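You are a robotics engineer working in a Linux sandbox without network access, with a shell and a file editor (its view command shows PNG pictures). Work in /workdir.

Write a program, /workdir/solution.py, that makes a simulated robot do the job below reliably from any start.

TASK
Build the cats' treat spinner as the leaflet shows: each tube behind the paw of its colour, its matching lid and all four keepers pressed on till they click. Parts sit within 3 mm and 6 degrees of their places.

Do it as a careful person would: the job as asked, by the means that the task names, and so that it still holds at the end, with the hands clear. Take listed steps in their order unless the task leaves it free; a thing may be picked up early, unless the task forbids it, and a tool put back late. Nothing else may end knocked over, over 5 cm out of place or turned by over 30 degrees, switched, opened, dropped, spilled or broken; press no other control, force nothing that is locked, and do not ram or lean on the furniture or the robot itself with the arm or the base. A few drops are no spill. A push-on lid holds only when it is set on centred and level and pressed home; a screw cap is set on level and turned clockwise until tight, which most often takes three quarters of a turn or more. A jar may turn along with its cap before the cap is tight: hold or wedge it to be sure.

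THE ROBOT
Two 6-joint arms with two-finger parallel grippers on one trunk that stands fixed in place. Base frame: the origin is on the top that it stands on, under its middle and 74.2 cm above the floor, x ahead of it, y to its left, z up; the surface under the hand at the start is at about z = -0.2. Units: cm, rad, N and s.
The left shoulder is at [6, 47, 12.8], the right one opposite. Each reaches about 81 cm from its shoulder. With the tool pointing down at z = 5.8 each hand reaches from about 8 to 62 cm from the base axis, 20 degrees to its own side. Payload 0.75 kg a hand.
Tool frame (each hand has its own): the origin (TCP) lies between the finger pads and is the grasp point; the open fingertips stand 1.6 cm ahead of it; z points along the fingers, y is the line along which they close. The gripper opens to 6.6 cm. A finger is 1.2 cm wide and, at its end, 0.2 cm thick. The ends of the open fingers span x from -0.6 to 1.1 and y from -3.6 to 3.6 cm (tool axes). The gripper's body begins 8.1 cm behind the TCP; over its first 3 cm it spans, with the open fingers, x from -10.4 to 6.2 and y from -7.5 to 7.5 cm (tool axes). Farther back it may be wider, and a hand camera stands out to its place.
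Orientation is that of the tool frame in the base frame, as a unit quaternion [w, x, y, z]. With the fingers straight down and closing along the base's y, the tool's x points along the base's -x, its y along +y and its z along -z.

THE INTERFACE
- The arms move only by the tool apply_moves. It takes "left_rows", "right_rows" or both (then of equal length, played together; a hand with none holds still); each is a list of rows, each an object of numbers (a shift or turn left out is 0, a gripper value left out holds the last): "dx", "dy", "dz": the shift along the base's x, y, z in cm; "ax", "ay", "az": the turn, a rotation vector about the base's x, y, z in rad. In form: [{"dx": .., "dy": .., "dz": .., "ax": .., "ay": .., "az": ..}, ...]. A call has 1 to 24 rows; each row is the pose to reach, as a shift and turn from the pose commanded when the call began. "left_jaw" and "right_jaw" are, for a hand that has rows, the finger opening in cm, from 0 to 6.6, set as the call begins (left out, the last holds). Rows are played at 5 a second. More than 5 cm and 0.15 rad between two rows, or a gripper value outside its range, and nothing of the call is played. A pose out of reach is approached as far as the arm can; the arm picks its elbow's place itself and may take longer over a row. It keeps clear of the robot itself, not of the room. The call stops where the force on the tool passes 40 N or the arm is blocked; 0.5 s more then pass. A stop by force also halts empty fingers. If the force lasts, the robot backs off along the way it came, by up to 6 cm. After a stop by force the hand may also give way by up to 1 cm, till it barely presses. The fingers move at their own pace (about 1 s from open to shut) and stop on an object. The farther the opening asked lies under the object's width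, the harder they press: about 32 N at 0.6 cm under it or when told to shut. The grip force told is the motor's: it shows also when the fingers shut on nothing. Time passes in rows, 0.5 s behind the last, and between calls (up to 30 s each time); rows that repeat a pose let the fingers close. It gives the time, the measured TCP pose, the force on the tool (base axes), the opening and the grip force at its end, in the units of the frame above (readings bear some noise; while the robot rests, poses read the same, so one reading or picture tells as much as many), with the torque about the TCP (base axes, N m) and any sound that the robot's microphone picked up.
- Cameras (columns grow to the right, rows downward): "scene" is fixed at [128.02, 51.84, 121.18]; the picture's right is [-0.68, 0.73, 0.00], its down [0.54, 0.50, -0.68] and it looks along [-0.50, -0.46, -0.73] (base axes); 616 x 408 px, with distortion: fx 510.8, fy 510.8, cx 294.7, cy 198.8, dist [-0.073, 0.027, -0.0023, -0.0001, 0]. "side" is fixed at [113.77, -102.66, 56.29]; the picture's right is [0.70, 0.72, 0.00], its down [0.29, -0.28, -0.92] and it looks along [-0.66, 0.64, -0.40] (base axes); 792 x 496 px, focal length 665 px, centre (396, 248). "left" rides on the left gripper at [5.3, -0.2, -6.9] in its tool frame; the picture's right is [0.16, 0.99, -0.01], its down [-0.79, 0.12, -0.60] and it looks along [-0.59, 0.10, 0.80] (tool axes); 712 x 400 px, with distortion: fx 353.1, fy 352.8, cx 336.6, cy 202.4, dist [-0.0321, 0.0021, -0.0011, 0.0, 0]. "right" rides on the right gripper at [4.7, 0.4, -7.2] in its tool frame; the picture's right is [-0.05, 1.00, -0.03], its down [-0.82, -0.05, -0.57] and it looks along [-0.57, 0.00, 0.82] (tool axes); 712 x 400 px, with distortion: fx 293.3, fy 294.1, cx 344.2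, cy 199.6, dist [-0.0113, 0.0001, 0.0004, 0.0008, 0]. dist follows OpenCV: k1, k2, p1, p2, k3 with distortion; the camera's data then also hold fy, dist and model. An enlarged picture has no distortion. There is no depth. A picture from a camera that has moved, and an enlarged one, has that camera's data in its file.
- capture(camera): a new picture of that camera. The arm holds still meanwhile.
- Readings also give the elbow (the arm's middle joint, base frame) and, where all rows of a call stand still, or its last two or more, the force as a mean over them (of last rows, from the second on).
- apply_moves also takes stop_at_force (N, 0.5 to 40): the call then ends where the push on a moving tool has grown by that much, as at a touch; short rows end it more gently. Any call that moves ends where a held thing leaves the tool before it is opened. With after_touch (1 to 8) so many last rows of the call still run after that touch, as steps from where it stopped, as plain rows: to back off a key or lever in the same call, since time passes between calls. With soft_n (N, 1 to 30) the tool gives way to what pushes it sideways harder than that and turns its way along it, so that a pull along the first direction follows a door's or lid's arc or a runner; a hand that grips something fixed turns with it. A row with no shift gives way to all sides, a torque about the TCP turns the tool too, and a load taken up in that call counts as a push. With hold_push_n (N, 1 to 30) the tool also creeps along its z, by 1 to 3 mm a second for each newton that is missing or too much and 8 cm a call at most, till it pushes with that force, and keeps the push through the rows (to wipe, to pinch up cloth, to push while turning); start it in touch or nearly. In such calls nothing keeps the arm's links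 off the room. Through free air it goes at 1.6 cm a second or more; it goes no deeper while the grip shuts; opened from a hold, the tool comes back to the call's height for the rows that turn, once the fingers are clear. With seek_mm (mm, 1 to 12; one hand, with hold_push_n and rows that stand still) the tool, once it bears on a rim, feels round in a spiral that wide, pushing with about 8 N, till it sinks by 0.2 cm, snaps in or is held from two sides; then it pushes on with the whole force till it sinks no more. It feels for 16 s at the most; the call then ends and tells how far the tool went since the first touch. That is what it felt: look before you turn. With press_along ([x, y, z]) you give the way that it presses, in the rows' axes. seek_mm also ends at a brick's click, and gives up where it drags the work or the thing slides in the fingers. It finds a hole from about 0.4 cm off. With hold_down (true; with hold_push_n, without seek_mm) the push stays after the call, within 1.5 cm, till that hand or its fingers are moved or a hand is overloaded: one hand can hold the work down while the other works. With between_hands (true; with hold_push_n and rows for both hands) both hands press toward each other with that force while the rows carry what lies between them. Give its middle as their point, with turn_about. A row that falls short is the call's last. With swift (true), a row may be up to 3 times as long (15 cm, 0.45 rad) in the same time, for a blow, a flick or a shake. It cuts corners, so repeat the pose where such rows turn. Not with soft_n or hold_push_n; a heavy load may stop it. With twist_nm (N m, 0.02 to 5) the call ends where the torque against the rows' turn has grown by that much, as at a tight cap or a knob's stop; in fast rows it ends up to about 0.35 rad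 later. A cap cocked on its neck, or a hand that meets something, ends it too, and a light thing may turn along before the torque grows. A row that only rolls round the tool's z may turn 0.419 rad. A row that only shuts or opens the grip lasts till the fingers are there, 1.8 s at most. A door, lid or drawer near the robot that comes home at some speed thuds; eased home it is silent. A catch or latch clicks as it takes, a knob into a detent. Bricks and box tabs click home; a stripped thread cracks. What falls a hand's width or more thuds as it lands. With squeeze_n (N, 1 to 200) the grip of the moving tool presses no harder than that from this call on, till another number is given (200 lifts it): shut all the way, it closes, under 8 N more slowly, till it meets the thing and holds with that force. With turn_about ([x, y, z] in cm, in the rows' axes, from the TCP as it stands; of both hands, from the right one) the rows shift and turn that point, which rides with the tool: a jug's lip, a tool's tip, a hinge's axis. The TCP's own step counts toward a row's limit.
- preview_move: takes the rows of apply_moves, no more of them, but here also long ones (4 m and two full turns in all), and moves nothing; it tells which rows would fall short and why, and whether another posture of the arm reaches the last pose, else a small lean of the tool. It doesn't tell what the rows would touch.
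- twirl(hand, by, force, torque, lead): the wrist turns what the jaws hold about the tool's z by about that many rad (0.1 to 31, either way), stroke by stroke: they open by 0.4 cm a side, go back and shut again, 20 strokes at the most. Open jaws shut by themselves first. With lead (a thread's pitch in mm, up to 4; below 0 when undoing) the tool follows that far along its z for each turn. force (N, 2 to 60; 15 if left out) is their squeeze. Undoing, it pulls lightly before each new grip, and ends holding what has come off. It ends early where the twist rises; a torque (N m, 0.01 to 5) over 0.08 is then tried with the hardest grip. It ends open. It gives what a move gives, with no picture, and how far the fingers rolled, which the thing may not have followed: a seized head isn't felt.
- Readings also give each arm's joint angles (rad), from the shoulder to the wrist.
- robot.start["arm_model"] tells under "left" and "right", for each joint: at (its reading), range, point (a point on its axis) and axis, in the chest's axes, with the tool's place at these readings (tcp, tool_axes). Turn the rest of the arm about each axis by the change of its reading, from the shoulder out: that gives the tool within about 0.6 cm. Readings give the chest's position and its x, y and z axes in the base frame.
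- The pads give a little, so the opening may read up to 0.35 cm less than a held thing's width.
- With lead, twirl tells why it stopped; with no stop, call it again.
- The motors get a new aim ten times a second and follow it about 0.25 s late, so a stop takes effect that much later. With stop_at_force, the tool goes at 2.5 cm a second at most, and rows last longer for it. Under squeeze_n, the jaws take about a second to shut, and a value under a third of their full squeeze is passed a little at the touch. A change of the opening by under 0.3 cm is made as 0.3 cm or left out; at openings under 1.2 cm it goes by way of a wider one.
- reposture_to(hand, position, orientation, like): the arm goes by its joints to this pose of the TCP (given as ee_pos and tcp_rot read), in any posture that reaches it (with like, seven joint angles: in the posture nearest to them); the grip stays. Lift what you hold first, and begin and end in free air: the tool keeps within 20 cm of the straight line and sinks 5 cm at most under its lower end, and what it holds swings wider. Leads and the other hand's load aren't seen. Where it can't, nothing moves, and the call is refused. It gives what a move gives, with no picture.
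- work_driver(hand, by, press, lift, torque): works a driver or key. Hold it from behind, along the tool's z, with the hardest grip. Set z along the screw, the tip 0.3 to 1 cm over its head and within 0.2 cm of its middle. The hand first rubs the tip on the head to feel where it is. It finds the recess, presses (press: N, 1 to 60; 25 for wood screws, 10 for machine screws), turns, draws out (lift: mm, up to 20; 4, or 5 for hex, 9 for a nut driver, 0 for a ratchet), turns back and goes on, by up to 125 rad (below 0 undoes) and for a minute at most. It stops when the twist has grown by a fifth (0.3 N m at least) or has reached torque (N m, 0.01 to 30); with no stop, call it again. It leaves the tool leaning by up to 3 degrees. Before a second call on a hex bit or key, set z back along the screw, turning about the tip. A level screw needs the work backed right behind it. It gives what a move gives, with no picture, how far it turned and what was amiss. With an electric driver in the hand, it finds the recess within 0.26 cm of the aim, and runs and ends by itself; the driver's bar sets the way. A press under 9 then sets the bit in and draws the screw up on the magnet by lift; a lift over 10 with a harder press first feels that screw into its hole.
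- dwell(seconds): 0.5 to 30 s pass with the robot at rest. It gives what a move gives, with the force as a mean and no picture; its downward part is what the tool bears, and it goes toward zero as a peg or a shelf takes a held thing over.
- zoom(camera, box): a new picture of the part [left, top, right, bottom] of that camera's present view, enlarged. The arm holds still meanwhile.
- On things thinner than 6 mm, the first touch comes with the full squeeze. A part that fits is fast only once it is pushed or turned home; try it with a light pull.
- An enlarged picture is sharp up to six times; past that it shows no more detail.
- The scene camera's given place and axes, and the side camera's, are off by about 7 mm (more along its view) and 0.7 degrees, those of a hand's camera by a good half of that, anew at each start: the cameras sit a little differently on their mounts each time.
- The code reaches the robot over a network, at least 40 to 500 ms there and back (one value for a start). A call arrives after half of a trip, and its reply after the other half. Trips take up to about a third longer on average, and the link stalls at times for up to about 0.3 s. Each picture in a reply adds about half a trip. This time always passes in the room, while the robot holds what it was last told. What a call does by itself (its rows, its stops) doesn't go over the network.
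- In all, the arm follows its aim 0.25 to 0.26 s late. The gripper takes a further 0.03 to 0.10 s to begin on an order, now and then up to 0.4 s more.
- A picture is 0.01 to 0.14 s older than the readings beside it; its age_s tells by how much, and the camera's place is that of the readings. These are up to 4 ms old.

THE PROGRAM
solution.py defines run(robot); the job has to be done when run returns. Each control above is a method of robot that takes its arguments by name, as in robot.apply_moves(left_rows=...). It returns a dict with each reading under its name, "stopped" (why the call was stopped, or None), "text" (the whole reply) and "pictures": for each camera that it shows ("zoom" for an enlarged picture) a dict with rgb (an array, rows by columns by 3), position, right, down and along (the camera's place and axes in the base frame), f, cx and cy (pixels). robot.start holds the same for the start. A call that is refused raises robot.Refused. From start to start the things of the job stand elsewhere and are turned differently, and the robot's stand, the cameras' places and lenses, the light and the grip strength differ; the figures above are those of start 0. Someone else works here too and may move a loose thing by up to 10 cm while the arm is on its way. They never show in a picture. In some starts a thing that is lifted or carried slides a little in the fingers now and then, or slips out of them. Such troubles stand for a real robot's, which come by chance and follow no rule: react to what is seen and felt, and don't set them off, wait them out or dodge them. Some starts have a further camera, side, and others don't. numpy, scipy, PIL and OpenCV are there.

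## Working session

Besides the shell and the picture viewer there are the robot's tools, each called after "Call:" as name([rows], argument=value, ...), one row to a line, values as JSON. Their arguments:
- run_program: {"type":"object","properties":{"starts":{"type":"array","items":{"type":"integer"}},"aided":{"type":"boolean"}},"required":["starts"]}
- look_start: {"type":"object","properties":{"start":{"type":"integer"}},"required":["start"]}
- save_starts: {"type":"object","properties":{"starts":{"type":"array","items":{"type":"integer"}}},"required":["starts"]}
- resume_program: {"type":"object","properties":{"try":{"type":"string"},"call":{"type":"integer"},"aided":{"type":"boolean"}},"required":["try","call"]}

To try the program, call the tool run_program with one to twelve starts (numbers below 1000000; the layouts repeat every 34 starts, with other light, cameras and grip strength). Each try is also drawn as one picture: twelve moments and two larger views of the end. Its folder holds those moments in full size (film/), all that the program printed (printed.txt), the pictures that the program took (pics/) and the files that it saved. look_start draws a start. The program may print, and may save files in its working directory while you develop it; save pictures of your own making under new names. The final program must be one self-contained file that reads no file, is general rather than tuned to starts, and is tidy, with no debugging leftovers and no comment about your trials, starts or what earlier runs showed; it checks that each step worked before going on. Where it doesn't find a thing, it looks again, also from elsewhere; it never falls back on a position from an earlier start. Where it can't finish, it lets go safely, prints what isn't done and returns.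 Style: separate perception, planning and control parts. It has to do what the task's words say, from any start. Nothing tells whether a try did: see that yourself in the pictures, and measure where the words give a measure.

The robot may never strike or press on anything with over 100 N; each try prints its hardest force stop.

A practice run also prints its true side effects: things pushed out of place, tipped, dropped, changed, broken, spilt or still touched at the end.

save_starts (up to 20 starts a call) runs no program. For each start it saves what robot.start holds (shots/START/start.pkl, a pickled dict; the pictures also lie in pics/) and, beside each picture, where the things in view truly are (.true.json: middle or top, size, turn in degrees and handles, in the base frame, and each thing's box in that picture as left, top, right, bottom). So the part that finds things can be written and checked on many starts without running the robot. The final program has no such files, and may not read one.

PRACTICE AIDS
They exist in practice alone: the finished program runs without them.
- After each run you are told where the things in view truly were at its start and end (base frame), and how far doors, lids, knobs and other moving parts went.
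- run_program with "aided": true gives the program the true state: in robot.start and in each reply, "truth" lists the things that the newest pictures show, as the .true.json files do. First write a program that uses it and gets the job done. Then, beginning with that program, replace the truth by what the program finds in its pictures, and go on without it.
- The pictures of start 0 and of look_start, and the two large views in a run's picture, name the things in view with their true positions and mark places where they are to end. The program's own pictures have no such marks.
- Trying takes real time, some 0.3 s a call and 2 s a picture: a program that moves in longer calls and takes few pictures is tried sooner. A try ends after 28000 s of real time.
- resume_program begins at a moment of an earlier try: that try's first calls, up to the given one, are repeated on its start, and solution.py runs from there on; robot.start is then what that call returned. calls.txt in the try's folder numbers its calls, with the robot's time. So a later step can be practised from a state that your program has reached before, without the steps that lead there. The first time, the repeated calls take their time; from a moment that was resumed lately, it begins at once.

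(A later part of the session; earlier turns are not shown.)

```bash
cd /workdir; cat src/50_planning*
```

```text
# ======================================================================================
# Planning
# ======================================================================================

STAND_OFF, CRUISING_HEIGHT = 5.0, 18.5
TILTS = np.array([0, 12, 24, 33, 42, 50, 60, 75, 90, 105, 120, 132, 138, 147, 162]) * DEG
DEPTHS = {"upright": BOARD_TOP - SOCKET_FLOOR, "tube": SLOT_DEPTH, "keeper": TONGUE_SIZE[2],
          "lid": LID_DEPTH}
DETOURS = {"upright": 3.0, "tube": 1.5, "keeper": 1.5, "lid": 1.5}  # the cost of a stopover
BEARABLE = {"tube": 3.5, "lid": 2.3}  # the most that the way to a seat should cost
CRAMPS = ((0.8, np.inf), (2, np.inf), (3.1, 10), (3.8, 1.5), (4.6, 0.8), (6, 0.4), (8, 0.2),
          (11, 0.1))  # what it costs a spot that something stands this far from it
EITHER_HAND = [("left", "right")] * 4 + [("left",), ("right",)]
LIFTS = {kind: depth + 2 for kind, depth in DEPTHS.items()}
ENTRIES = {  # the degrees by which a part tips along the board's axes; its steps: ahead, up, tipped
    "upright": ((5, 2, 0), [(-0.25, 0.4, 1), (-0.25, -0.28, 1), (0.35, -0.38, 1), (0.05, -1, 0)]),
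    "tube": ((5, 0, 0), [(-0.25, 0.6, 1), (-0.25, -0.15, 1), (0.25, -0.25, 1), (0.1, -0.8, 0)]),
    "keeper": ((0, 0, 0), [(0, 0.35, 0), (0, -0.7, 0)]),
    "lid": ((0, 8, 0), [(0.45, 0.7, 1), (0.45, 0.1, 1), (-0.3, 0, 1), (-0.2, -0.4, 0),
                        (0, -0.7, 0)])}
CORNERS = np.array([(1, 1, 0), (-1, -1, 0), (1, -1, 0), (-1, 1, 0)])


@dataclass(eq=False)
class Seat:
    """A place for a part: on the board, or on the part in another seat."""
    kind: str
    tone: str
    offset: np.ndarray
    base: "Seat" = None
    part: Body = None
    depot: np.ndarray = None
    clicked: bool = False
    steps: int = 0
    presses: int = 0

    @property
    def done(self):
        return self.part is not None and (self.clicked or self.kind not in PRESSED)

    def frame(self, board):
        return Frame(pose(board.size * self.offset), self.base.part if self.base else board)

    def on_board(self, board):
        return pose(board.size * (self.offset + (self.base.offset if self.base else 0)))

    def takes(self, part):
        return (part.kind, part.shape.tone) == (self.kind, self.tone)

    def holds(self, part, board):
        """Whether the part lies in this seat."""
        miss = inverse(self.frame(board).world) @ part.world
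        twist = wrap(heading(miss[:, 0]), 2 * np.pi / SYMMETRY[self.kind])
        slant = abs(miss[2, 0]) if self.kind == "tube" else lean(miss)
        return self.takes(part) and length(miss[:3, 3]) < 0.45 and max(slant, abs(twist)) < 9 * DEG


def leaflet_seats(board, paws):
    """All seats in the leaflet's order; each row is filled from its far end."""
    axle = SOCKET_FLOOR + UPRIGHT_SIZE[2] - SLOT_DEPTH + PIN_RADIUS
    uprights = [Seat("upright", "wood", (k - 1.5) * PITCH * X + SOCKET_FLOOR * Z) for k in range(4)]
    tubes = [Seat("tube", colour, (k - 1) * PITCH * X + axle * Z) for k, colour in enumerate(paws)]
    for row in (uprights, tubes):
        row.sort(key=lambda seat: -length(seat.frame(board).place - SHOULDERS["right"]))
    keepers = [Seat("keeper", "dark", UPRIGHT_SIZE[2] * Z, seat) for seat in uprights]
    lids = [Seat("lid", seat.tone, (TUBE_HEIGHT - AXLE_HEIGHT - LID_DEPTH) * Z, seat)
            for seat in tubes]
    return uprights + tubes + keepers + lids


@dataclass
class Grasps:
    """Tool poses in a part's axes, ordered by azimuth, with the widths between the pads."""
    tools: np.ndarray
    widths: np.ndarray
    costs: np.ndarray


@dataclass
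class Transfer:
    """One hand takes a part by a grasp and puts it at a goal."""
    part: Body
    side: str
    grasp: np.ndarray
    width: float
    goal: np.ndarray
    final: bool
    cost: float


def pinches(kind, across):
    """Where fingertips can take a part: width, range of heights, lead past its axis, and cost."""
    if kind == "upright":
        width, lead = (UPRIGHT_SIZE[0], 1.2) if across else (UPRIGHT_SIZE[1], 0.33)
        return [(width, low, low + 1, lead, 0.1 * low) for low in (3.4, 5, 7, 9, 11)]
    if kind == "tube":
        return [(2 * TUBE_RADIUS, low, low + 1, 0.8, cost)
                for low, cost in ((2.1, 0.3), (1.3, 0), (-1, 0.3))]
    if kind == "keeper":
        return [(CAP_SIZE[0], 0.5, 1.1, 0.35, 0.3) if across else (CAP_SIZE[1], 0.15, 1.1, 0.35, 0)]
    return [(2 * LID_RADIUS, 0.3, 1.1, 0.65, 0)]


def slant_costs(tools):
    tilt = np.arccos(np.clip(-tools[..., 2, 2], -1, 1))
    return np.where(tilt < 92 * DEG, 0.5 * tilt ** 2 + np.minimum(tilt, 1.2) ** 4, np.inf)


def grasps_on(part, palm):
    count, found = 24 if part.kind in ("tube", "lid") else 4, []
    for k, tilt in itertools.product(range(count), np.r_[TILTS, -TILTS[1:]]):
        azimuth, sine = 2 * np.pi * k / count, np.sin(tilt)
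        for width, low, high, lead, cost in pinches(part.kind, across=k % 2):
            height = (part.size * low + abs(sine) / 2 if abs(tilt) < 91 * DEG
                      else part.size * high - abs(sine) / 2)
            tip = turns(Z, azimuth) @ (lead * sine, 0, height)
            tool = tilted_tool(tip, azimuth, tilt) @ pose(-FINGER_TIP * Z)
            fingers = carry(tool, finger_skin(part.size * width + 0.5)) / part.size
            skin = carry(inverse(tool), part.size * part.shape.skin)
            if palm.distance(skin).min() < 0.8 or part.shape.distance(fingers).min() < 0.15:
                cost = np.inf
            found.append((tool, part.size * width, cost + 0.8 * (tilt < 0)))
    return Grasps(*map(np.array, zip(*found)))


def grasps_on_board(board):
    """The board is taken by the wood between two empty sockets."""
    found = []
    for k, azimuth, tilt in itertools.product((-1, 0, 1), (-90 * DEG, 90 * DEG), TILTS[:4]):
        tip = board.size * np.array([k * PITCH, 0, BOARD_TOP]) - 0.9 * Z
        tool = tilted_tool(tip + np.sin(tilt) * np.sign(azimuth) * Y, azimuth, tilt)
        found.append((tool @ pose(-FINGER_TIP * Z), board.size * (PITCH - 1.5), 2 * tilt ** 2 + 0.6 * abs(k)))
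    return Grasps(*map(np.array, zip(*found)))


def grasp_in(hand):
    """The grasp that a hand has, in all the turns that leave the part looking the same."""
    count = SYMMETRY[hand.held.kind]
    tools = [rest(0, Z, 360 * k / count) @ inverse(hand.held.world) @ hand.tool.world
             for k in range(count)]
    return Grasps(np.array(tools), np.full(count, hand.width), np.zeros(count))


def touches_on(part):
    """Fingertips on top of a keeper, or on a lid on either side of its hole."""
    top, opening = part.size * part.shape.high[2], 2.3 if part.kind == "lid" else 0.0
    found = [(tilted_tool((top + 0.5 * np.sin(tilt)) * Z, azimuth, tilt)
              @ pose(-FINGER_TIP * Z), opening, tilt ** 2)
             for azimuth, tilt in itertools.product(np.arange(24) * 15 * DEG, TILTS[:6])]
    return Grasps(*map(np.array, zip(*found)))


FINGER_SKIN = np.unique(finger_shape(1).skin, axis=0)


def finger_skin(opening):
    one = FINGER_SKIN + np.multiply.outer(opening / 2, Y)[..., None, :]
    return np.concatenate([one, one * (1, -1, 1)], axis=-2)


def spread(frames, points):
    """Points, carried by each of many frames."""
    return points @ np.swapaxes(frames[:, :3, :3], 1, 2) + frames[:, None, :3, 3]


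def crowding(room, least, ample):
    return np.where(room < least, np.inf, 2 * ramp(room, ample, least) ** 2)


def stations_of(tools, kind):
    """Where a tool is as it grips, when it has lifted the part, and as it comes or goes."""
    return np.array([tools, pose(LIFTS.get(kind, 0) * Z) @ tools, tools @ pose(-STAND_OFF * Z),
                     tools @ pose(-1.5 * Z)])


def strain(postures):
    """Joints near their ends cost, as do a stretched elbow and a rolled wrist."""
    return (crowding(joint_room(postures), 0.04, 0.35) + ramp(postures[..., 2], 1.05, 0.5) ** 2
            + 0.03 * postures[..., 5] ** 2)


def cheapest(transfers):
    return min(transfers, key=lambda transfer: transfer.cost)


def costs_to_go(stopovers, putting, detour):
    """From the grasps' costs at stopovers and at a seat: the cheapest way on from each."""
    in_hand, remaining = putting.min(axis=1), []
    for _ in range(3):
        remaining = [detour + (costs.min(axis=1) + in_hand).min() for costs in stopovers]
        for costs, onward in zip(stopovers, remaining):
            in_hand = np.minimum(in_hand, costs.min(axis=1) + onward)
    return remaining


class Planner:
    """Chooses grasps, stopovers and routes. The more doubt it has, the more its choices vary."""

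    def __init__(self, scene):
        self.scene, self.known_grasps, self.doubt = scene, {}, 0
        self.random = np.random.default_rng(0)

    def grasps(self, part):
        if part.kind not in self.known_grasps:
            self.known_grasps[part.kind] = grasps_on(part, self.scene.hands["right"].palm.shape)
        return self.known_grasps[part.kind]

    def obstacles(self, *but):
        return [TRUNK] + [thing for thing in self.scene.things
                          if thing not in but and self.scene.table in thing.lineage()]

    def clearance(self, points, obstacles, enough=4.0):
        """For each set of points, how near it comes to the table or to an obstacle."""
        flat = points.reshape(-1, 3)
        gaps = np.minimum(flat[:, 2] - self.scene.table.place[2], enough)
        low, high = points.min(axis=1), points.max(axis=1)
        for thing in obstacles:
            skin = thing.skin()
            least, most = skin.min(axis=0) - enough, skin.max(axis=0) + enough
            sets = np.all((high > least) & (low < most), axis=1)
            near = np.flatnonzero(np.repeat(sets, points.shape[1]))
            near = near[np.all((flat[near] > least) & (flat[near] < most), axis=1)]
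            if len(near):
                gaps[near] = np.minimum(gaps[near], thing.distance(flat[near]))
        return gaps.reshape(points.shape[:2]).min(axis=1)

    def link_clearance(self, side, postures, obstacles):
        frames = link_poses(side, postures)
        skins = [spread(frames[k], shape.skin) for k, shape in LINK_SHAPES.items()]
        return self.clearance(np.concatenate(skins, axis=1), obstacles)

    def room(self, hand, postures, load, obstacles):
        """How near the arm, or the points that ride on its tool, come to anything."""
        skins = spread(hand.errors.tools(postures), np.r_[hand.palm.shape.skin, load])
        return np.minimum(self.clearance(skins, obstacles),
                          self.link_clearance(hand.side, postures, obstacles))

    def hand_costs(self, stations, openings, obstacles, live):
        """How cramped the fingers and the palm are along the stations of the live grasps."""
        costs = np.where(live, 0, np.inf)
        for tools, share in zip(stations, (1, 0.2, 0.2, 0.2)):
            live = np.isfinite(costs)
            fingers = spread(tools[live], finger_skin(openings[live]))
            costs[live] += share * crowding(self.clearance(fingers, obstacles, 1), 0.02, 0.6) / 2
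            live = np.isfinite(costs)
            palms = spread(tools[live], self.scene.hands["right"].palm.shape.skin)
            costs[live] += share * crowding(self.clearance(palms, obstacles, 2), 0.4, 2.0)
        return costs

    def grasp_costs(self, part, grasps, place, obstacles, play=0.4):
        """For both hands and each grasp, how awkward it is with the part at this place."""
        stations = stations_of(place @ grasps.tools, part.kind)
        postures = [hand.errors.postures(stations) for hand in self.scene.hands.values()]
        costs = (grasps.costs + slant_costs(stations[0])) / 2 + strain(np.array(postures)).max(axis=1)
        costs += self.random.uniform(0, 0.3 * min(self.doubt, 4), costs.shape)
        costs += self.hand_costs(stations, grasps.widths + play, obstacles,
                                 np.isfinite(costs).any(axis=0))
        for side, own, joints in zip(SHOULDERS, costs, postures):
            live = np.isfinite(own)
            room = [self.link_clearance(side, joints[k, live], obstacles) for k in (0, 2)]
            own[live] += crowding(np.minimum(*room), 0.8, 3.0)
        return costs.reshape(2, SYMMETRY[part.kind], -1)

    def transfer(self, part, grasps, taking, putting, goal, final=True):
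        """The best transfer, given the grasps' costs at its two ends."""
        costs = taking.min(axis=1) + putting.min(axis=1)
        side, k = np.unravel_index(costs.argmin(), costs.shape)
        take, put = (ends[side, :, k].argmin() * costs.shape[1] + k for ends in (taking, putting))
        return Transfer(part, list(SHOULDERS)[side], grasps.tools[take], grasps.widths[take],
                        goal @ grasps.tools[put] @ inverse(grasps.tools[take]), final, costs[side, k])

    def holds(self, part):
        """The grasps by which a part can be moved from where it is, and their costs."""
        hand = self.scene.holder
        if hand and hand.held is part:
            costs = np.full((2, SYMMETRY[part.kind], 1), np.inf)
            costs[list(SHOULDERS).index(hand.side), 0] = 0
            return grasp_in(hand), costs
        grasps = self.grasps(part)
        return grasps, self.grasp_costs(part, grasps, part.world, self.obstacles(part), 0.7)

    def reach_costs(self, hand, points, obstacles):
        """How awkward it is for a hand to bring its fingertips to each of many points."""
        azimuths, tilts = heading((points - SHOULDERS[hand.side]).T), TILTS[[0, 2, 3, 4, 5, 6]]
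        tools = np.array([tilted_tool(point, azimuth, tilt)
                          for point, azimuth in zip(points, azimuths) for tilt in tilts])
        postures = hand.errors.postures(tools.reshape(-1, 4, 4))
        costs = strain(postures) + slant_costs(tools.reshape(-1, 4, 4))
        live = np.isfinite(costs)
        costs[live] += crowding(self.room(hand, postures[live], [-8 * Z], obstacles), 0.8, 3.0)
        return costs.reshape(-1, len(tilts)).min(axis=1)

    def free_spots(self, part, wishes, aside):
        """For each wish, a level spot that these hands reach, and how cramped it is."""
        scene, obstacles = self.scene, self.obstacles(part)
        hull = ConvexHull(np.vstack([thing.skin()[:, :2] for thing in obstacles])).equations
        spots = np.array(list(itertools.product(range(27, 66), range(-60, 60), [0.0])))
        spots = spots[np.all(spots[:, :2] @ hull[:, :2].T + hull[:, 2] < -2, axis=1)]
        spots[:, 2] = scene.table.place[2] + scene.floor(spots)
        level = np.ptp(scene.floor(spots[:, None] + disc(Z, 2.3)), axis=1) < 0.1
        spots = spots[level & (scene.board.distance(spots) > (5 if aside else -np.inf))]
        cramp = 0.015 * length(spots - scene.board.place)
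        for camera in scene.cameras:
            hidden = [thing.hides(spots + 1.2 * Z, camera.place) for thing in obstacles]
            cramp += 0.4 * (np.any(hidden, axis=0) | ~camera.covers(spots))
        for radius, cost in CRAMPS:
            ring = spots[:, None] + disc(Z, radius, (0.5, 4, 8))
            cramp[self.clearance(ring, obstacles, 1) < 0.4] += cost
        spots, cramp, chosen = spots[np.isfinite(cramp)], cramp[np.isfinite(cramp)], []
        height = max(np.ptp(part.shape.skin[:, 2]), 2)
        reaches = {side: self.reach_costs(hand, spots + height * Z, obstacles)
                   for side, hand in scene.hands.items()}
        for wish in wishes:
            costs = cramp + sum(reaches[side] for side in wish)
            if np.isfinite(costs).any():
                chosen.append((spots[costs.argmin()], cramp[costs.argmin()]))
                cramp[length(spots - spots[costs.argmin()]) < 4.5] = np.inf
        return chosen

    def stopovers(self, part, wishes, aside=False):
        """Poses in which a part can be put down (aside: off the board), and what each costs."""
        quarter_turns = np.digitize(lean(part.world) / DEG, (25, 135))
        ways, places, cramps = RESTS[part.kind][:1 + quarter_turns], [], []
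        for (spot, cramp), way in itertools.product(self.free_spots(part, wishes, aside), ways):
            poses = np.array(part.resting(way, spot, 45))
            skins = spread(poses, part.size * part.shape.skin) + 0.5 * Z
            for place in poses[self.clearance(skins, self.obstacles(part), 1) > 0.35]:
                places.append(place)
                cramps.append(cramp)
        return places, 0.3 * (np.array(cramps) - min(cramps, default=0))

    @contextlib.contextmanager
    def imagining(self, seats):
        """Within it, the scene is as it will be once these seats are filled."""
        scene, parts = self.scene, {}
        for seat in seats:
            for part in list(filter(seat.takes, scene.loose_parts))[:not seat.part]:
                parts[part] = part.local
                part.parent, part.local = scene.board, seat.on_board(scene.board)
        try:
            yield
        finally:
            for part, local in parts.items():
                part.parent, part.local = scene.table, local

    def depot(self, part, seat, earlier):
        """Where to lay a part ready now, if the spinner will later bar its way between the arms."""
        goal, grasps = self.scene.board.world @ seat.on_board(self.scene.board), self.grasps(part)
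        with self.imagining(earlier), contextlib.suppress(Trouble):
            if self.next_transfer([part], goal).cost - self.holds(part)[1].min() < BEARABLE[part.kind]:
                return None
        places, costs = self.stopovers(part, [("right",)] * 8, aside=True)
        for filled in ([], earlier):
            with self.imagining(filled):
                costs += np.array([self.grasp_costs(part, grasps, place, self.obstacles(part))[1].min()
                                   for place in places])
        DEV.note('depot', np.min(costs), places[np.argmin(costs)][:3, 3])
        return places[np.argmin(costs)] if np.isfinite(costs).any() else None

    def next_transfer(self, parts, seat):
        """The first leg of the best way to bring one of the parts to a seat, or to put it by."""
        usual, holds = self.grasps(parts[0]), {part: self.holds(part) for part in parts}
        part = min(parts, key=lambda part: holds[part][1].min() + 3 * lean(part.world))
        (grasps, taking), obstacles, legs = holds[part], self.obstacles(part), []
        if seat is not None:
            putting = direct = self.grasp_costs(part, usual, seat, obstacles)
            if grasps is not usual:
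                direct = self.grasp_costs(part, grasps, seat, obstacles)
            legs = [self.transfer(each, *holds[each], direct, seat) for each in parts]
            DEV.note('plan', part.kind, 'take', taking.min(axis=(1, 2)), 'put', putting.min(axis=(1, 2)), 'direct', cheapest(legs).cost)
        detour = DETOURS[part.kind] + 1.5 * (grasps is not usual)
        if not legs or cheapest(legs).cost > taking.min() + putting.min() + detour:
            places, cramps = self.stopovers(part, EITHER_HAND, aside=seat is None)
            regrasps = [self.grasp_costs(part, usual, place, obstacles) for place in places]
            remaining = (map(lean, places) if seat is None
                         else costs_to_go(regrasps, putting, detour))
            for place, cramp, there, onward in zip(places, cramps, regrasps, remaining):
                if grasps is not usual:
                    there = self.grasp_costs(part, grasps, place, obstacles)
                legs.append(self.transfer(part, grasps, taking, there, place, False))
                legs[-1].cost += cramp + onward
        if not legs or np.isinf(cheapest(legs).cost):
            raise Trouble(f"no hand can bring the {part.kind} to its place")
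        return cheapest(legs)

    def in_place(self, part, grasps):
        """The best of some ways to touch a part where it is."""
        costs = self.grasp_costs(part, grasps, part.world, self.obstacles(part))
        if np.isinf(costs.min()):
            raise Trouble(f"no hand can get at the {part.kind}")
        return self.transfer(part, grasps, costs, costs, part.world)

    def arm_costs(self, hand, tools, lift, obstacles):
        """How awkward tool poses are for an arm's joints, and for its links among tall things."""
        costs = strain(hand.errors.postures(pose(lift * Z) @ tools))
        tall = [thing for thing in obstacles if thing.skin()[:, 2].max() > 16]
        live = np.isfinite(costs)
        for batch in np.array_split(np.argwhere(live), 1 + live.sum() // 3000):
            postures = hand.errors.postures(tools[tuple(batch.T)])
            costs[tuple(batch.T)] += crowding(self.link_clearance(hand.side, postures, tall), 1.2, 3.5)
        return costs

    def seat_strains(self, places):
        """For many poses of the board, how awkward its keepers and lids would be to put on."""
        board, total = self.scene.board, 0
        shapes = {kind: shape for row in KIT.values() for kind, shape, _ in row}
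        built = [Body(seat.kind, shapes[seat.kind], seat.on_board(board), board, board.size)
                 for seat in leaflet_seats(board, COLOURS)]
        for k, part in enumerate(built):
            if part.kind in PRESSED:
                grasps = self.grasps(part)
                costs = grasps.costs + slant_costs(grasps.tools) + self.hand_costs(
                    stations_of(part.world @ grasps.tools, part.kind), grasps.widths + 0.4,
                    built[:k], grasps.tools[:, 2, 2] < -0.6) + (grasps.tools[:, 2, 2] > -0.7)
                tools = places[:, None] @ (part.local @ grasps.tools[np.isfinite(costs)])
                detours = {"left": 7} if part.kind == "keeper" else {"right": 1.5}
                total += np.min([
                    (self.arm_costs(hand, tools, LIFTS[part.kind], self.obstacles(board))
                     + costs[np.isfinite(costs)]).min(axis=1, initial=12) + detours.get(side, 0)
                    for side, hand in self.scene.hands.items()], axis=0) ** 1.5
        return total

    def board_transfer(self, origin):
        """The slide that brings all of the board's seats well within reach, if it needs one."""
        board = self.scene.board
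        others, handles = self.obstacles(board), grasps_on_board(board)
        steps = np.array(list(itertools.product(np.arange(-12, 4, 1.5), np.arange(-12, 7, 1.5),
                                                [0], [0], [0], np.arange(-54, 55, 9) * DEG)))
        ways = np.array([[moved(board.world, share * step) for step in steps] for share in (0, 0.5, 1)])
        rim = board.size * board.shape.pieces[::3, :3] * (1, 1, 0) + 1.2 * Z
        gaps = np.array([self.clearance(spread(way, rim), others, 1.2) for way in ways])
        free = gaps.min(axis=0) >= np.minimum(gaps[0], 1.15)
        places, stays = ways[-1, free], ~steps[free].any(axis=1)
        away = np.array([difference(origin, place) for place in places])
        extent = np.maximum(length(away[:, :3]) / 4.6, np.abs(away[:, 5]) / (28 * DEG))
        hopes = 0.7 * ~stays + 0.4 * extent + 1.0 * (extent > 1) + self.seat_strains(places)
        taking = self.grasp_costs(board, handles, board.world, others)
        best = Transfer(board, "", None, 0, None, False, hopes[stays][0])
        DEV.note('board stays', best.cost)
        for k in np.argsort(hopes):
            if hopes[k] >= best.cost:
                break
            putting = self.grasp_costs(board, handles, places[k], others)
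            slide = self.transfer(board, handles, taking, putting, places[k])
            slide.cost = hopes[k] + 0.2 * slide.cost
            best = cheapest([best, slide])
        DEV.note('board plan', best.cost, best.final and difference(board.world, best.goal)[[0, 1, 5]] * [1, 1, 57])
        return best if best.final else None

    def viewpoint(self, side, place):
        """A posture in which a hand's camera has a place in view, clear of the fingers."""
        hand, azimuth = self.scene.hands[side], heading(place - SHOULDERS[side])
        choices = np.array(list(itertools.product(np.arange(-5, 55, 5) * DEG, (28, 34, 40))))
        sight = turn(-14 * DEG * Y) @ Z
        tools = np.array([tilted_tool(place, azimuth, tilt) @ pose(-hand.camera.local[:3, 3] - far * sight)
                          for tilt, far in choices])
        postures = hand.errors.postures(tools)
        room = self.room(hand, postures, finger_skin(WIDEST), self.obstacles())
        costs = strain(postures) + crowding(room, 3, 4) + choices[:, 0] + 0.03 * np.abs(choices[:, 1] - 34)
        return postures[costs.argmin()] if np.isfinite(costs.min()) else None

    def opening(self, part, tool, width):
        """How far to open round a part: as much room inside the fingers as outside."""
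        if part is self.scene.board:
            return min(width + 0.8, WIDEST)
        openings = np.minimum(width + np.arange(0.6, 2.3, 0.2), WIDEST)
        room = self.clearance(carry(tool, finger_skin(openings)), self.obstacles(part), 1)
        return float(openings[np.minimum((openings - width) / 2, room + 2 * (room > room[0] - 0.01)).argmax()])

    def entry(self, hand, mouth, attempt):
        """Poses that dip one edge of the held part into a seat, slide it home and right it."""
        axes, (tilts, steps) = self.scene.board.world[:3, :3], ENTRIES[hand.held.kind]
        outward, ways = np.sign((mouth[:3, 3] - SHOULDERS[hand.side]) @ axes), []
        for tilt in np.roll(CORNERS, -attempt, axis=0) * outward * tilts:
            forward, swing = axes @ np.sign(tilt), axes @ np.cross(Z, tilt * DEG)
            ways.append([moved(mouth, np.r_[ahead * forward + up * Z, tipped * swing])
                         for ahead, up, tipped in steps])
        postures = hand.errors.postures(np.array(ways) @ inverse(hand.held.world) @ hand.tool.world)
        return ways[np.argmin(strain(postures).max(axis=1) + 0.6 * np.arange(len(ways)))]

    def route(self, hand, end, opening):
        """Postures that lead a hand, with what it holds, to another posture through free air."""
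        ends = np.array([hand.joints, end])
        other = next(other for other in self.scene.hands.values() if other is not hand)
        obstacles = self.obstacles() + other.bodies
        load = finger_skin(opening)
        if hand.held:
            load = np.r_[load, carry(inverse(hand.tool.world), hand.held.skin())]

        def toll(first, second):
            """The lengths of straight legs; where room is short they count many times over."""
            spans = length((first - second) * LEVERS)
            postures = np.linspace(first, second, 4 + int(spans.max() / 2.2)).reshape(-1, 6)
            rooms = self.room(hand, postures, load, obstacles)
            away = length(hand.errors.tools(postures)[:, None, :3, 3] - tools[:, :3, 3])
            least = np.minimum((np.minimum(slack, 0.8) + 0.08 * away).min(axis=1) - 0.35, 1.2)
            weights = np.where(rooms < least, np.inf, 1 + 12 * ramp(rooms, 3.5, 0.5) ** 2)
            return (spans + 0.01) * weights.reshape(-1, spans.size).mean(axis=0)

        def exits(tool, posture):
            """Ways out of a posture; on long trips, those that rise over all parts cost less."""
            shifts = self.random.uniform((-0.8, -0.8, 0.2), (0.8, 0.8, 1.3), (40, 3))
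            shifts *= np.linspace(2, 22, 40)[:, None]
            straight = np.kron((3, 6, 9, 12, 15, 18), np.c_[Z, -tool[:3, 2]]).T
            vias = hand.errors.postures([shifted(tool, shift) for shift in np.r_[shifts, straight]])
            vias = np.r_[vias, vias[:20], np.tile(posture, (8, 1))]
            vias[-28:, 1] -= self.random.uniform(0.08, 0.35, 28)
            vias = np.r_[[posture], within_range(vias, 0.1)]
            lowest = spread(hand.errors.tools(vias), load)[..., 2].min(axis=1)
            return vias, toll(vias, posture) + 4 * trip * np.maximum(CRUISING_HEIGHT - lowest, 0)

        tools, slack = hand.errors.tools(ends), self.room(hand, ends, load, obstacles)
        trip = ramp(length((hand.joints - end) * LEVERS), 5, 15)
        (outs, out_tolls), (ins, in_tolls) = map(exits, tools, ends)
        hopes = out_tolls[:, None] + in_tolls + length((outs[:, None] - ins) * LEVERS)
        best, way = np.inf, None
        for _ in range(150):
            i, k = np.unravel_index(hopes.argmin(), hopes.shape)
            if hopes[i, k] >= best:
                break
            total = out_tolls[i] + in_tolls[k] + toll(outs[i], ins[k])[0]
            if total < best:
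                best, way = total, [outs[i]] * bool(i) + [ins[k]] * bool(k) + [end]
            hopes[i] += 3
            hopes[:, k] += 3
            hopes[i, k] = np.inf
        if way is None:
            raise Trouble("there is no free way for the arm")
        DEV.note('  route', _, len(way), slack, best)
        return way
```

```bash
cd /workdir; cat src/60_drive* src/70_skills*
```

```text
# ======================================================================================
# Control: driving an arm
# ======================================================================================

def way_to(start, end, shift, twist):
    """Poses on the straight way from one pose to another, no farther apart than told."""
    step = difference(start, end)
    count = 1 + int(max(length(step[:3]) / shift, length(step[3:]) / twist))
    return [moved(start, step * (k + 1) / count) for k in range(count)]


class Drive:
    """Moves one arm. Its joints lag their aims, each way by its own amount, which is learnt."""

    USUAL_LAGS = 1e-3 * np.array([[-5, -33, -18, -3, -5, -3], [4, -8, -3, 1, -1, 3]])
    SCATTER = 1e-3 * np.array([1.5, 2.5, 3.5, 1, 1, 1])
    WEIGHTS = np.array([1, 1, 0.35, 4, 4, 4])
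    STIFFNESS = 100 * np.array([225, 225, 225, 60, 72, 30])

    def __init__(self, robot, scene, side):
        self.robot, self.scene, self.side, self.hand = robot, scene, side, scene.hands[side]
        self.aim, self.aim_is_sure, self.reply = self.hand.reading, False, robot.start
        self.clicked = False
        self.lags = self.USUAL_LAGS.copy()

    def call(self, control, **arguments):
        self.reply = getattr(self.robot, control)(**arguments)
        for hand in self.scene.hands.values():
            hand.read(self.reply)
        self.clicked |= any(sound in self.reply["text"].partition("heard")[2] for sound in ("snap", "click"))
        DEV.called(self, control, arguments)

    def play(self, aims, jaw=None, **options):
        """Plays poses as rows."""
        if jaw is not None:
            options[f"{self.side}_jaw"] = float(min(jaw, WIDEST))
        aims = [aim for leg in zip([self.aim, *aims], aims) for aim in way_to(*leg, 4.8, 0.14)]
        for first in range(0, len(aims), 16):
            batch = aims[first:first + 16]
            rows = [dict(zip(("dx", "dy", "dz", "ax", "ay", "az"), difference(self.aim, aim).tolist()))
                    for aim in batch]
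            self.call("apply_moves", **{f"{self.side}_rows": rows}, **options)
            hitch = self.reply["stopped"] or "out of reach" in self.reply["text"]
            self.aim = self.hand.reading if hitch else batch[-1]
            self.aim_is_sure &= not hitch
            if self.hand.held and self.hand.width < 0.8:
                raise Trouble(f"the {self.hand.held.kind} has slipped out of the fingers")
            if hitch:
                raise Trouble(f"the {self.side} arm did not get to the end of its way")

    def lag_scale(self, joints):
        """The shoulder lags the more, the farther out the arm's weight hangs."""
        elbow, wrist = (length((frame[:3, 3] - SHOULDERS[self.side])[:2])
                        for frame in link_poses(self.side, joints)[1:3])
        return np.array([1, (elbow + 2 * wrist) / 115, 1, 1, 1, 1])

    def lag(self, joints, change=np.zeros(6)):
        """How far the aims must lie off the joints for these to move so, or to rest."""
        share = 0.5 + 0.5 * np.sign(change) * (np.abs(change) * LEVERS > 0.03)
        return self.lag_scale(joints) * (self.lags[0] + share * (self.lags[1] - self.lags[0]))

    def sync(self):
        """Sets the aim anew where a stop has left it uncertain. Needs free air."""
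        if not self.aim_is_sure:
            joints = self.hand.joints + self.lag(self.hand.joints)
            aim = tool_pose(self.side, joints)
            try:
                self.call("reposture_to", hand=self.side, position=aim[:3, 3].tolist(),
                          orientation=np.roll(Rotation.from_matrix(aim[:3, :3]).as_quat(), 1).tolist(),
                          like=np.insert(joints * READING_SIGNS[self.side], 2, 0).tolist())
            except self.robot.Refused as refusal:
                DEV.note('refused', refusal)
                return
            self.aim, self.aim_is_sure = aim, True

    def follow(self, postures, pace=4.0, free=True, **options):
        """Goes through postures, given as joint readings, by about the pace in each row."""
        aims = []
        postures = [nearest_joints(self.side, tool_pose(self.side, each)) for each in postures]
        for start, end in zip([self.hand.joints, *postures], postures):
            change = end - start
            way = tool_pose(self.side, np.linspace(start, end, 6))[:, :3, 3]
            rows = 1 + int(max(length(np.diff(way, axis=0)).sum() / pace, np.abs(change).max() / 0.12))
            aims.extend(at + self.lag(at, change) for at in np.linspace(start, end, rows + 1)[bool(aims):])
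        self.play(tool_pose(self.side, np.array(aims)), **options)
        if free:
            miss = np.clip(end - self.hand.joints, -0.015, 0.015) / self.lag_scale(end)
            self.lags += miss * np.where([change < -1e-3, change > 1e-3], 0.3, 0.15)
            self.lags = np.clip(np.sort(self.lags, axis=0), self.USUAL_LAGS - 0.015, self.USUAL_LAGS + 0.015)

    def slide(self, tool, pace=1.5, **options):
        """Goes straight to a true pose of the tool."""
        way = way_to(self.hand.tool.world, tool, 2, 0.2)
        self.follow([self.hand.joints_for(at) for at in way], pace, **options)

    def slopes(self, tool, point):
        """How far a point on the tool is from where a pose puts it, and how the joints move it."""
        here = self.hand.tool.world
        return (self.WEIGHTS * difference(here @ pose(point), tool @ pose(point)),
                self.WEIGHTS[:, None] * joint_rates(self.side, self.hand.joints, carry(here, point)))

    def settle(self, tool, point=PAD, tolerance=0.1, tries=8):
        """Corrects, with few joints, until a point on the tool lies where this pose puts it."""
        choices = np.array(list(itertools.product((0, 1), repeat=6))[1:])
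        for _ in range(tries):
            miss, rates = self.slopes(tool, point)
            if length(miss) < tolerance:
                break
            changes = np.linalg.pinv(rates * choices[:, None]) @ miss
            scatter = length(rates.T) * (self.SCATTER * choices + 0.1 * np.abs(changes))
            costs = length(changes @ rates.T - miss) ** 2 + 0.5 * length(scatter) ** 2
            self.follow([self.hand.joints + changes[costs.argmin()]], 1.0)
        DEV.note('  settle', _, difference(self.hand.tool.world @ pose(point), tool @ pose(point)) * [1, 1, 1, 57, 57, 57])

    def press(self, point, direction):
        """Pushes through a point, harder and harder, till something clicks or gives way."""
        start, hold = self.hand.reading, carry(inverse(self.hand.tool.world), point)
        levers = joint_rates(self.side, self.hand.joints, carry(start, hold))[:3]
        strain, sunk = direction @ levers / self.STIFFNESS, 0.0
        for force in (4, 9, 14, 18, 22, 26, 30):
            joints = solve_joints(self.side, shifted(start, sunk * direction))
            aim = tool_pose(self.side, joints + self.lag(joints, 10 * strain) + force * strain)
            self.play(way_to(self.aim, aim, 0.25, 0.1) + [aim])
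            sunk = (carry(self.hand.reading, hold) - carry(start, hold)) @ direction
            if self.clicked or sunk > 0.6:
                break
        DEV.note('  press', force, self.clicked, self.reply[self.side + '_force'], carry(self.hand.reading, hold) - carry(start, hold))
        self.relax()

    def relax(self):
        """Brings the aim to where the arm is, so that it bears on nothing."""
        if self.aim_is_sure:
            self.follow([self.hand.joints], free=False)

    def set_jaw(self, opening, **options):
        self.play([self.aim], jaw=opening, **options)
# ======================================================================================
# Control: handling the parts
# ======================================================================================

PARKED = {side: solve_joints(side, tilted_tool((30, 55 * sign, 33), 10 * sign * DEG, 10 * DEG))
          for side, sign in (("left", 1), ("right", -1))}
PLAY = {  # how far a seated part may shift and turn when it is touched, in the board's axes
    "upright": (0.03, (0.006, 0.013, 0.01)), "tube": ((0.17, 0.06, 0.04), (0.1, 0.006, 0.015))}
BEARERS = {"tube": "upright", "keeper": "upright", "lid": "tube"}


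class Skills:
    """The motions of the job. Each looks or feels whether it worked, or raises Trouble."""

    def __init__(self, robot, scene, planner):
        self.scene, self.planner, self.touched = scene, planner, ()
        self.drives = {side: Drive(robot, scene, side) for side in SHOULDERS}

    def rise(self, drive):
        """Parks an arm without a map: first up by its shoulder, over all things."""
        hand = drive.hand
        raised = hand.joints - (0, max(33 - hand.reading[2, 3], 0) / 42, 0, 0, 0, 0)
        with contextlib.suppress(Trouble):
            drive.follow([raised, PARKED[drive.side]], free=False)
        drive.sync()

    def get_ready(self):
        """Lifts the hands out of the cameras' way and finds how their own cameras sit."""
        for drive in self.drives.values():
            self.rise(drive)
            views = []
            for nod in (0, 0.3, -0.3):
                if nod:
                    drive.follow([PARKED[drive.side] + (0, 0, 0, 0, nod, 3 * nod)])
                for opening in (4, 2, WIDEST):
                    drive.set_jaw(opening)
                    views.append(drive.hand.finger_view())
                if drive.hand.fit_camera(dict(views)):
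                    break

    def swing_out(self, angle):
        """Swings the parked arms outward, away from what they may hide."""
        for side, drive in self.drives.items():
            drive.follow([PARKED[side] + (angle * np.sign(SHOULDERS[side][1]), 0, 0, 0, 0, 0)])

    def go(self, drive, posture, jaw=None):
        drive.sync()
        route = self.planner.route(drive.hand, posture, max(drive.hand.width, jaw or 0))
        drive.follow(route, jaw=jaw)

    def park(self, but=None):
        for side, drive in self.drives.items():
            if drive is not but and length(drive.hand.joints - PARKED[side]) > 0.2:
                self.go(drive, PARKED[side])

    def travel(self, drive, tool, jaw=None):
        self.park(but=drive)
        self.go(drive, drive.hand.joints_for(tool), jaw)

    def retreat(self):
        """After trouble: lifts a held part clear, and takes the empty hands away."""
        for drive in self.drives.values():
            hand = drive.hand
            drive.call("dwell", seconds=1)
            if hand.held and hand.width < 0.8:
                self.scene.lose(hand.held)
            drive.sync()
            if hand.held:
                if self.planner.clearance(hand.held.skin()[None], self.planner.obstacles()) < 0.4:
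                    drive.slide(shifted(hand.tool.world, LIFTS[hand.held.kind] * Z), 0.6)
            elif drive.reply[f"{drive.side}_grasp_force"] > 5 and hand.width > 0.8:
                self.back_off(drive, hand.width + 1)
            if not hand.held:
                try:
                    self.go(drive, PARKED[drive.side])
                except Trouble:
                    self.rise(drive)

    def glance_at(self, side, place, surveyor):
        """Shows a place to the surveyor through a hand's camera, if the hand is free for it."""
        drive, posture = self.drives[side], self.planner.viewpoint(side, place)
        if posture is not None and not self.scene.holder:
            with contextlib.suppress(Trouble):
                self.park(but=drive)
                self.go(drive, posture, WIDEST)
                surveyor.glance(drive.hand)

    def slide_board(self, transfer):
        drive, board = self.grip(transfer), transfer.part
        drive.slide(transfer.goal @ transfer.grasp, 0.35, free=False)
        drive.relax()
        place = inverse(self.scene.table.world) @ drive.hand.tool.world @ inverse(transfer.grasp)
        board.local = pose((*place[:2, 3], board.local[2, 3]), turn(heading(place[:, 0]) * Z))
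        self.back_off(drive, transfer.width + 0.6)
        self.watch(drive.hand, board.place, board, spread=0.6)
        DEV.note('  BOARD off goal', difference(transfer.goal, board.world)[[0, 1, 5]] * [1, 1, 57])

    def watch(self, hand, place, thing=None, spread=0.2, bearers=()):
        """Looks at a place, allowing for the small shifts that touching things brings."""
        scene, loose = self.scene, []
        for base in scene.of_kind("board", "tray"):
            if base.distance(np.r_[place[:2], base.place[2]]) < 1:
                shift = spread if base is thing else 0.15
                base.believe(base.local, (shift, shift, 0.01), 0.1 * shift * Z)
                loose.append(base)
        self.let_swing_back()
        self.touched = bearers
        for bearer in bearers:
            bearer.believe(bearer.local, *PLAY[bearer.kind])
            loose.append(bearer)
        if thing and thing not in loose:
            tipping = 0.03 if lean(thing.world) < 5 * DEG else 0.1
            thing.believe(thing.local, spread * (1 - 0.4 * Z), (tipping, tipping, 0.2 * spread))
            loose.append(thing)
        hand.grip.believe(hand.grip.local, (0.22, 0.08, 0.22), (0.03, 0.09, 0.03))
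        scene.look(hand, disc(place, 15) if thing is scene.board else disc(place, 8, (0, 16)), loose)

    def let_swing_back(self):
        """The seated parts that were touched last are back at rest once they are let be."""
        for bearer in self.touched:
            bearer.local = bearer.mean
        self.touched = ()

    def watch_goal(self, hand, goal):
        """Looks at the held part and at those that are to bear it; gives its pose in the goal."""
        scene, part = self.scene, hand.held
        bearers = [other for other in scene.of_kind(BEARERS.get(part.kind))
                   if other.parent is scene.board and length((other.place - goal.place)[:2]) < 5]
        self.watch(hand, goal.place, bearers=bearers)
        if len(bearers) == 2 and goal.parent is scene.board:
            slots = [carry(each.local, each.size * UPRIGHT_SIZE[2] * Z) for each in bearers]
            goal.local[:2, 3] = np.mean(slots, axis=0)[:2]
        DEV.miss(self.scene, hand, goal)
        return inverse(goal.world) @ part.world

    def grip(self, transfer):
        """Comes up to a part by sight and shuts the fingers on it."""
        part, drive = transfer.part, self.drives[transfer.side]
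        hand = drive.hand
        DEV.note('GRIP', part.kind, part.shape.tone, transfer.side, 'tilt', np.arccos(-transfer.grasp[2, 2]) / DEG, 'w', transfer.width, transfer.grasp[:3, 3], transfer.cost, transfer.final)
        self.travel(drive, part.world @ transfer.grasp @ pose(-STAND_OFF * Z), WIDEST)
        for spread in (0.3, 0.08):
            self.watch(hand, part.place, part, spread)
            opening = self.planner.opening(part, part.world @ transfer.grasp, transfer.width)
            drive.slide(part.world @ transfer.grasp @ pose(-3 * Z), jaw=opening)
        drive.settle(part.world @ transfer.grasp @ pose(-3 * Z), tolerance=0.15)
        drive.slide(part.world @ transfer.grasp, 1, free=False)
        drive.settle(part.world @ transfer.grasp, tries=4)
        drive.set_jaw(0)
        DEV.note('  width', hand.width, transfer.width, 'open', opening)
        if abs(hand.width + 0.12 - transfer.width) > 0.35:
            self.back_off(drive, opening)
            raise Trouble(f"the fingers missed the {part.kind}")
        return drive

    def back_off(self, drive, opening):
        drive.set_jaw(opening)
        drive.slide(drive.hand.tool.world @ pose(-STAND_OFF * Z), 1)

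    def pick(self, transfer):
        drive, part = self.grip(transfer), transfer.part
        hand = drive.hand
        hand.grip.believe(pose(PAD), 0, 0)
        part.attach(hand.grip, hand.tool.world @ inverse(transfer.grasp))
        hand.held = part
        clear = part.place[2] + LIFTS[part.kind]
        for _ in range(3):
            drive.slide(shifted(hand.tool.world, (clear - part.place[2]) * Z), 0.6)
            self.watch(hand, part.place)
            if part.place[2] > clear - 0.8:
                return
        raise Trouble(f"the {part.kind} does not come up with the hand")

    def bring(self, drive, goal, pace, tolerance=None):
        """Moves the held part straight to a pose; with a tolerance, through free air."""
        hand = drive.hand
        hold = inverse(hand.tool.world) @ hand.held.world
        drive.slide(goal @ inverse(hold), pace, free=bool(tolerance))
        if tolerance:
            drive.settle(goal @ inverse(hold), hold[:3, 3], tolerance)

    def hover(self, drive, goal, height):
        """Brings the held part, by sight, to a height over its goal."""
        start = goal.place
        for _ in range(6):
            miss = self.watch_goal(drive.hand, goal)
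            if length(goal.place - start) > 1.5:
                break
            near = length((miss[:3, 3] - height * Z) * (1, 1, 0.5)) < 0.25
            if near and length(turn_vector(miss[:3, :3])) < 3.5 * DEG:
                return
            self.bring(drive, goal.world @ pose(height * Z), 0.7, 0.13)
        raise Trouble(f"the {drive.hand.held.kind} cannot be lined up with its seat")

    def release(self, drive, parent):
        hand, part = drive.hand, drive.hand.held
        hand.held = None
        part.attach(parent, part.world)
        self.back_off(drive, self.planner.opening(part, hand.tool.world, hand.width + 0.15))
        self.watch(hand, part.place, part)
        DEV.note('  RELEASED', part.local[:3, 3] / part.size, lean(part.local) / DEG, DEV.true(self.scene, part))

    def carry_to(self, drive, goal):
        hand = drive.hand
        above = shifted(goal.world, LIFTS[hand.held.kind] * Z)
        self.travel(drive, above @ inverse(hand.held.world) @ hand.tool.world)

    def set_down(self, drive, goal):
        self.carry_to(drive, goal)
        for height in (1.5, 0.5):
            with contextlib.suppress(Trouble):
                self.watch_goal(drive.hand, goal)
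            self.bring(drive, shifted(goal.world, height * Z), 1, 0.15)
        self.bring(drive, shifted(goal.world, -0.3 * Z), 0.25)
        drive.relax()
        self.release(drive, self.scene.table)

    def sink(self, drive, seat, beyond):
        """Lowers the held part step by step, for as long as it follows."""
        part = drive.hand.held
        before = part.size * DEPTHS[part.kind]
        while 0.1 - beyond < (height := carry(inverse(seat), part.place)[2]) < before - 0.35:
            self.bring(drive, seat @ pose((max(height - 0.6, 0) - beyond) * Z), 0.3)
            DEV.note('  sink', carry(inverse(seat), part.place), drive.reply[drive.side + '_force'])
            before = height if height > 0.6 else -np.inf

    def enter(self, drive, goal, attempt):
        """One try at sinking the held part into its seat; tells whether it is all the way in."""
        hand, depth = drive.hand, drive.hand.held.size * DEPTHS[drive.hand.held.kind]
        self.hover(drive, goal, depth + 0.55)
        first, *steps = self.planner.entry(hand, goal.world @ pose(depth * Z), attempt)
        self.bring(drive, first, 0.7, 0.12)
        for step in steps:
            self.bring(drive, step, 0.2)
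            DEV.note('  step', (hand.held.place - step[:3, 3]) @ self.scene.board.world[:3, :3])
        self.let_swing_back()
        seat = goal.world
        for beyond, swing in ((0.2, 3), (0.35, 4), (0.5, 8)):
            self.sink(drive, seat, beyond)
            if drive.clicked:
                return True
            miss = self.watch_goal(hand, goal)
            askew = lean(hand.held.world) > 8 * DEG or lean(goal.world) > 20 * DEG
            if askew or length(miss[:2, 3]) > 0.45 or miss[2, 3] > depth - 0.42:
                break
            if miss[2, 3] < 0.33 and lean(goal.world) < swing * DEG:
                return True
        DEV.note('  BLOCKED', miss[:3, 3])
        self.bring(drive, seat @ pose((depth + 0.7) * Z), 0.5)
        return False

    def insert(self, drive, goal):
        """Puts the held part into its seat and, if it is made to click, presses it."""
        part, drive.clicked = drive.hand.held, False
        self.carry_to(drive, goal)
        if not any(self.enter(drive, goal, attempt) for attempt in range(6)):
            raise Trouble(f"the {part.kind} does not go into its seat")
        if part.kind in PRESSED and not drive.clicked:
            drive.press(part.place, -goal.world[:3, 2])
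        drive.relax()

    def press_home(self, touch):
        """Presses on top of a part that lies in its seat; tells whether it clicked."""
        part, drive = touch.part, self.drives[touch.side]
        drive.clicked = False
        self.travel(drive, shifted(part.world @ touch.grasp, 3 * Z), WIDEST)
        self.watch(drive.hand, part.place, part, 0.1)
        drive.set_jaw(touch.width)
        tool = part.world @ touch.grasp
        drive.slide(shifted(tool, 0.5 * Z), 0.7)
        drive.settle(shifted(tool, 0.5 * Z))
        drive.slide(shifted(tool, -0.3 * Z), 0.25, free=False)
        drive.press(carry(drive.hand.tool.world, FINGER_TIP * Z), -Z)
        drive.slide(shifted(tool, 3 * Z), 1)
        return drive.clicked
```

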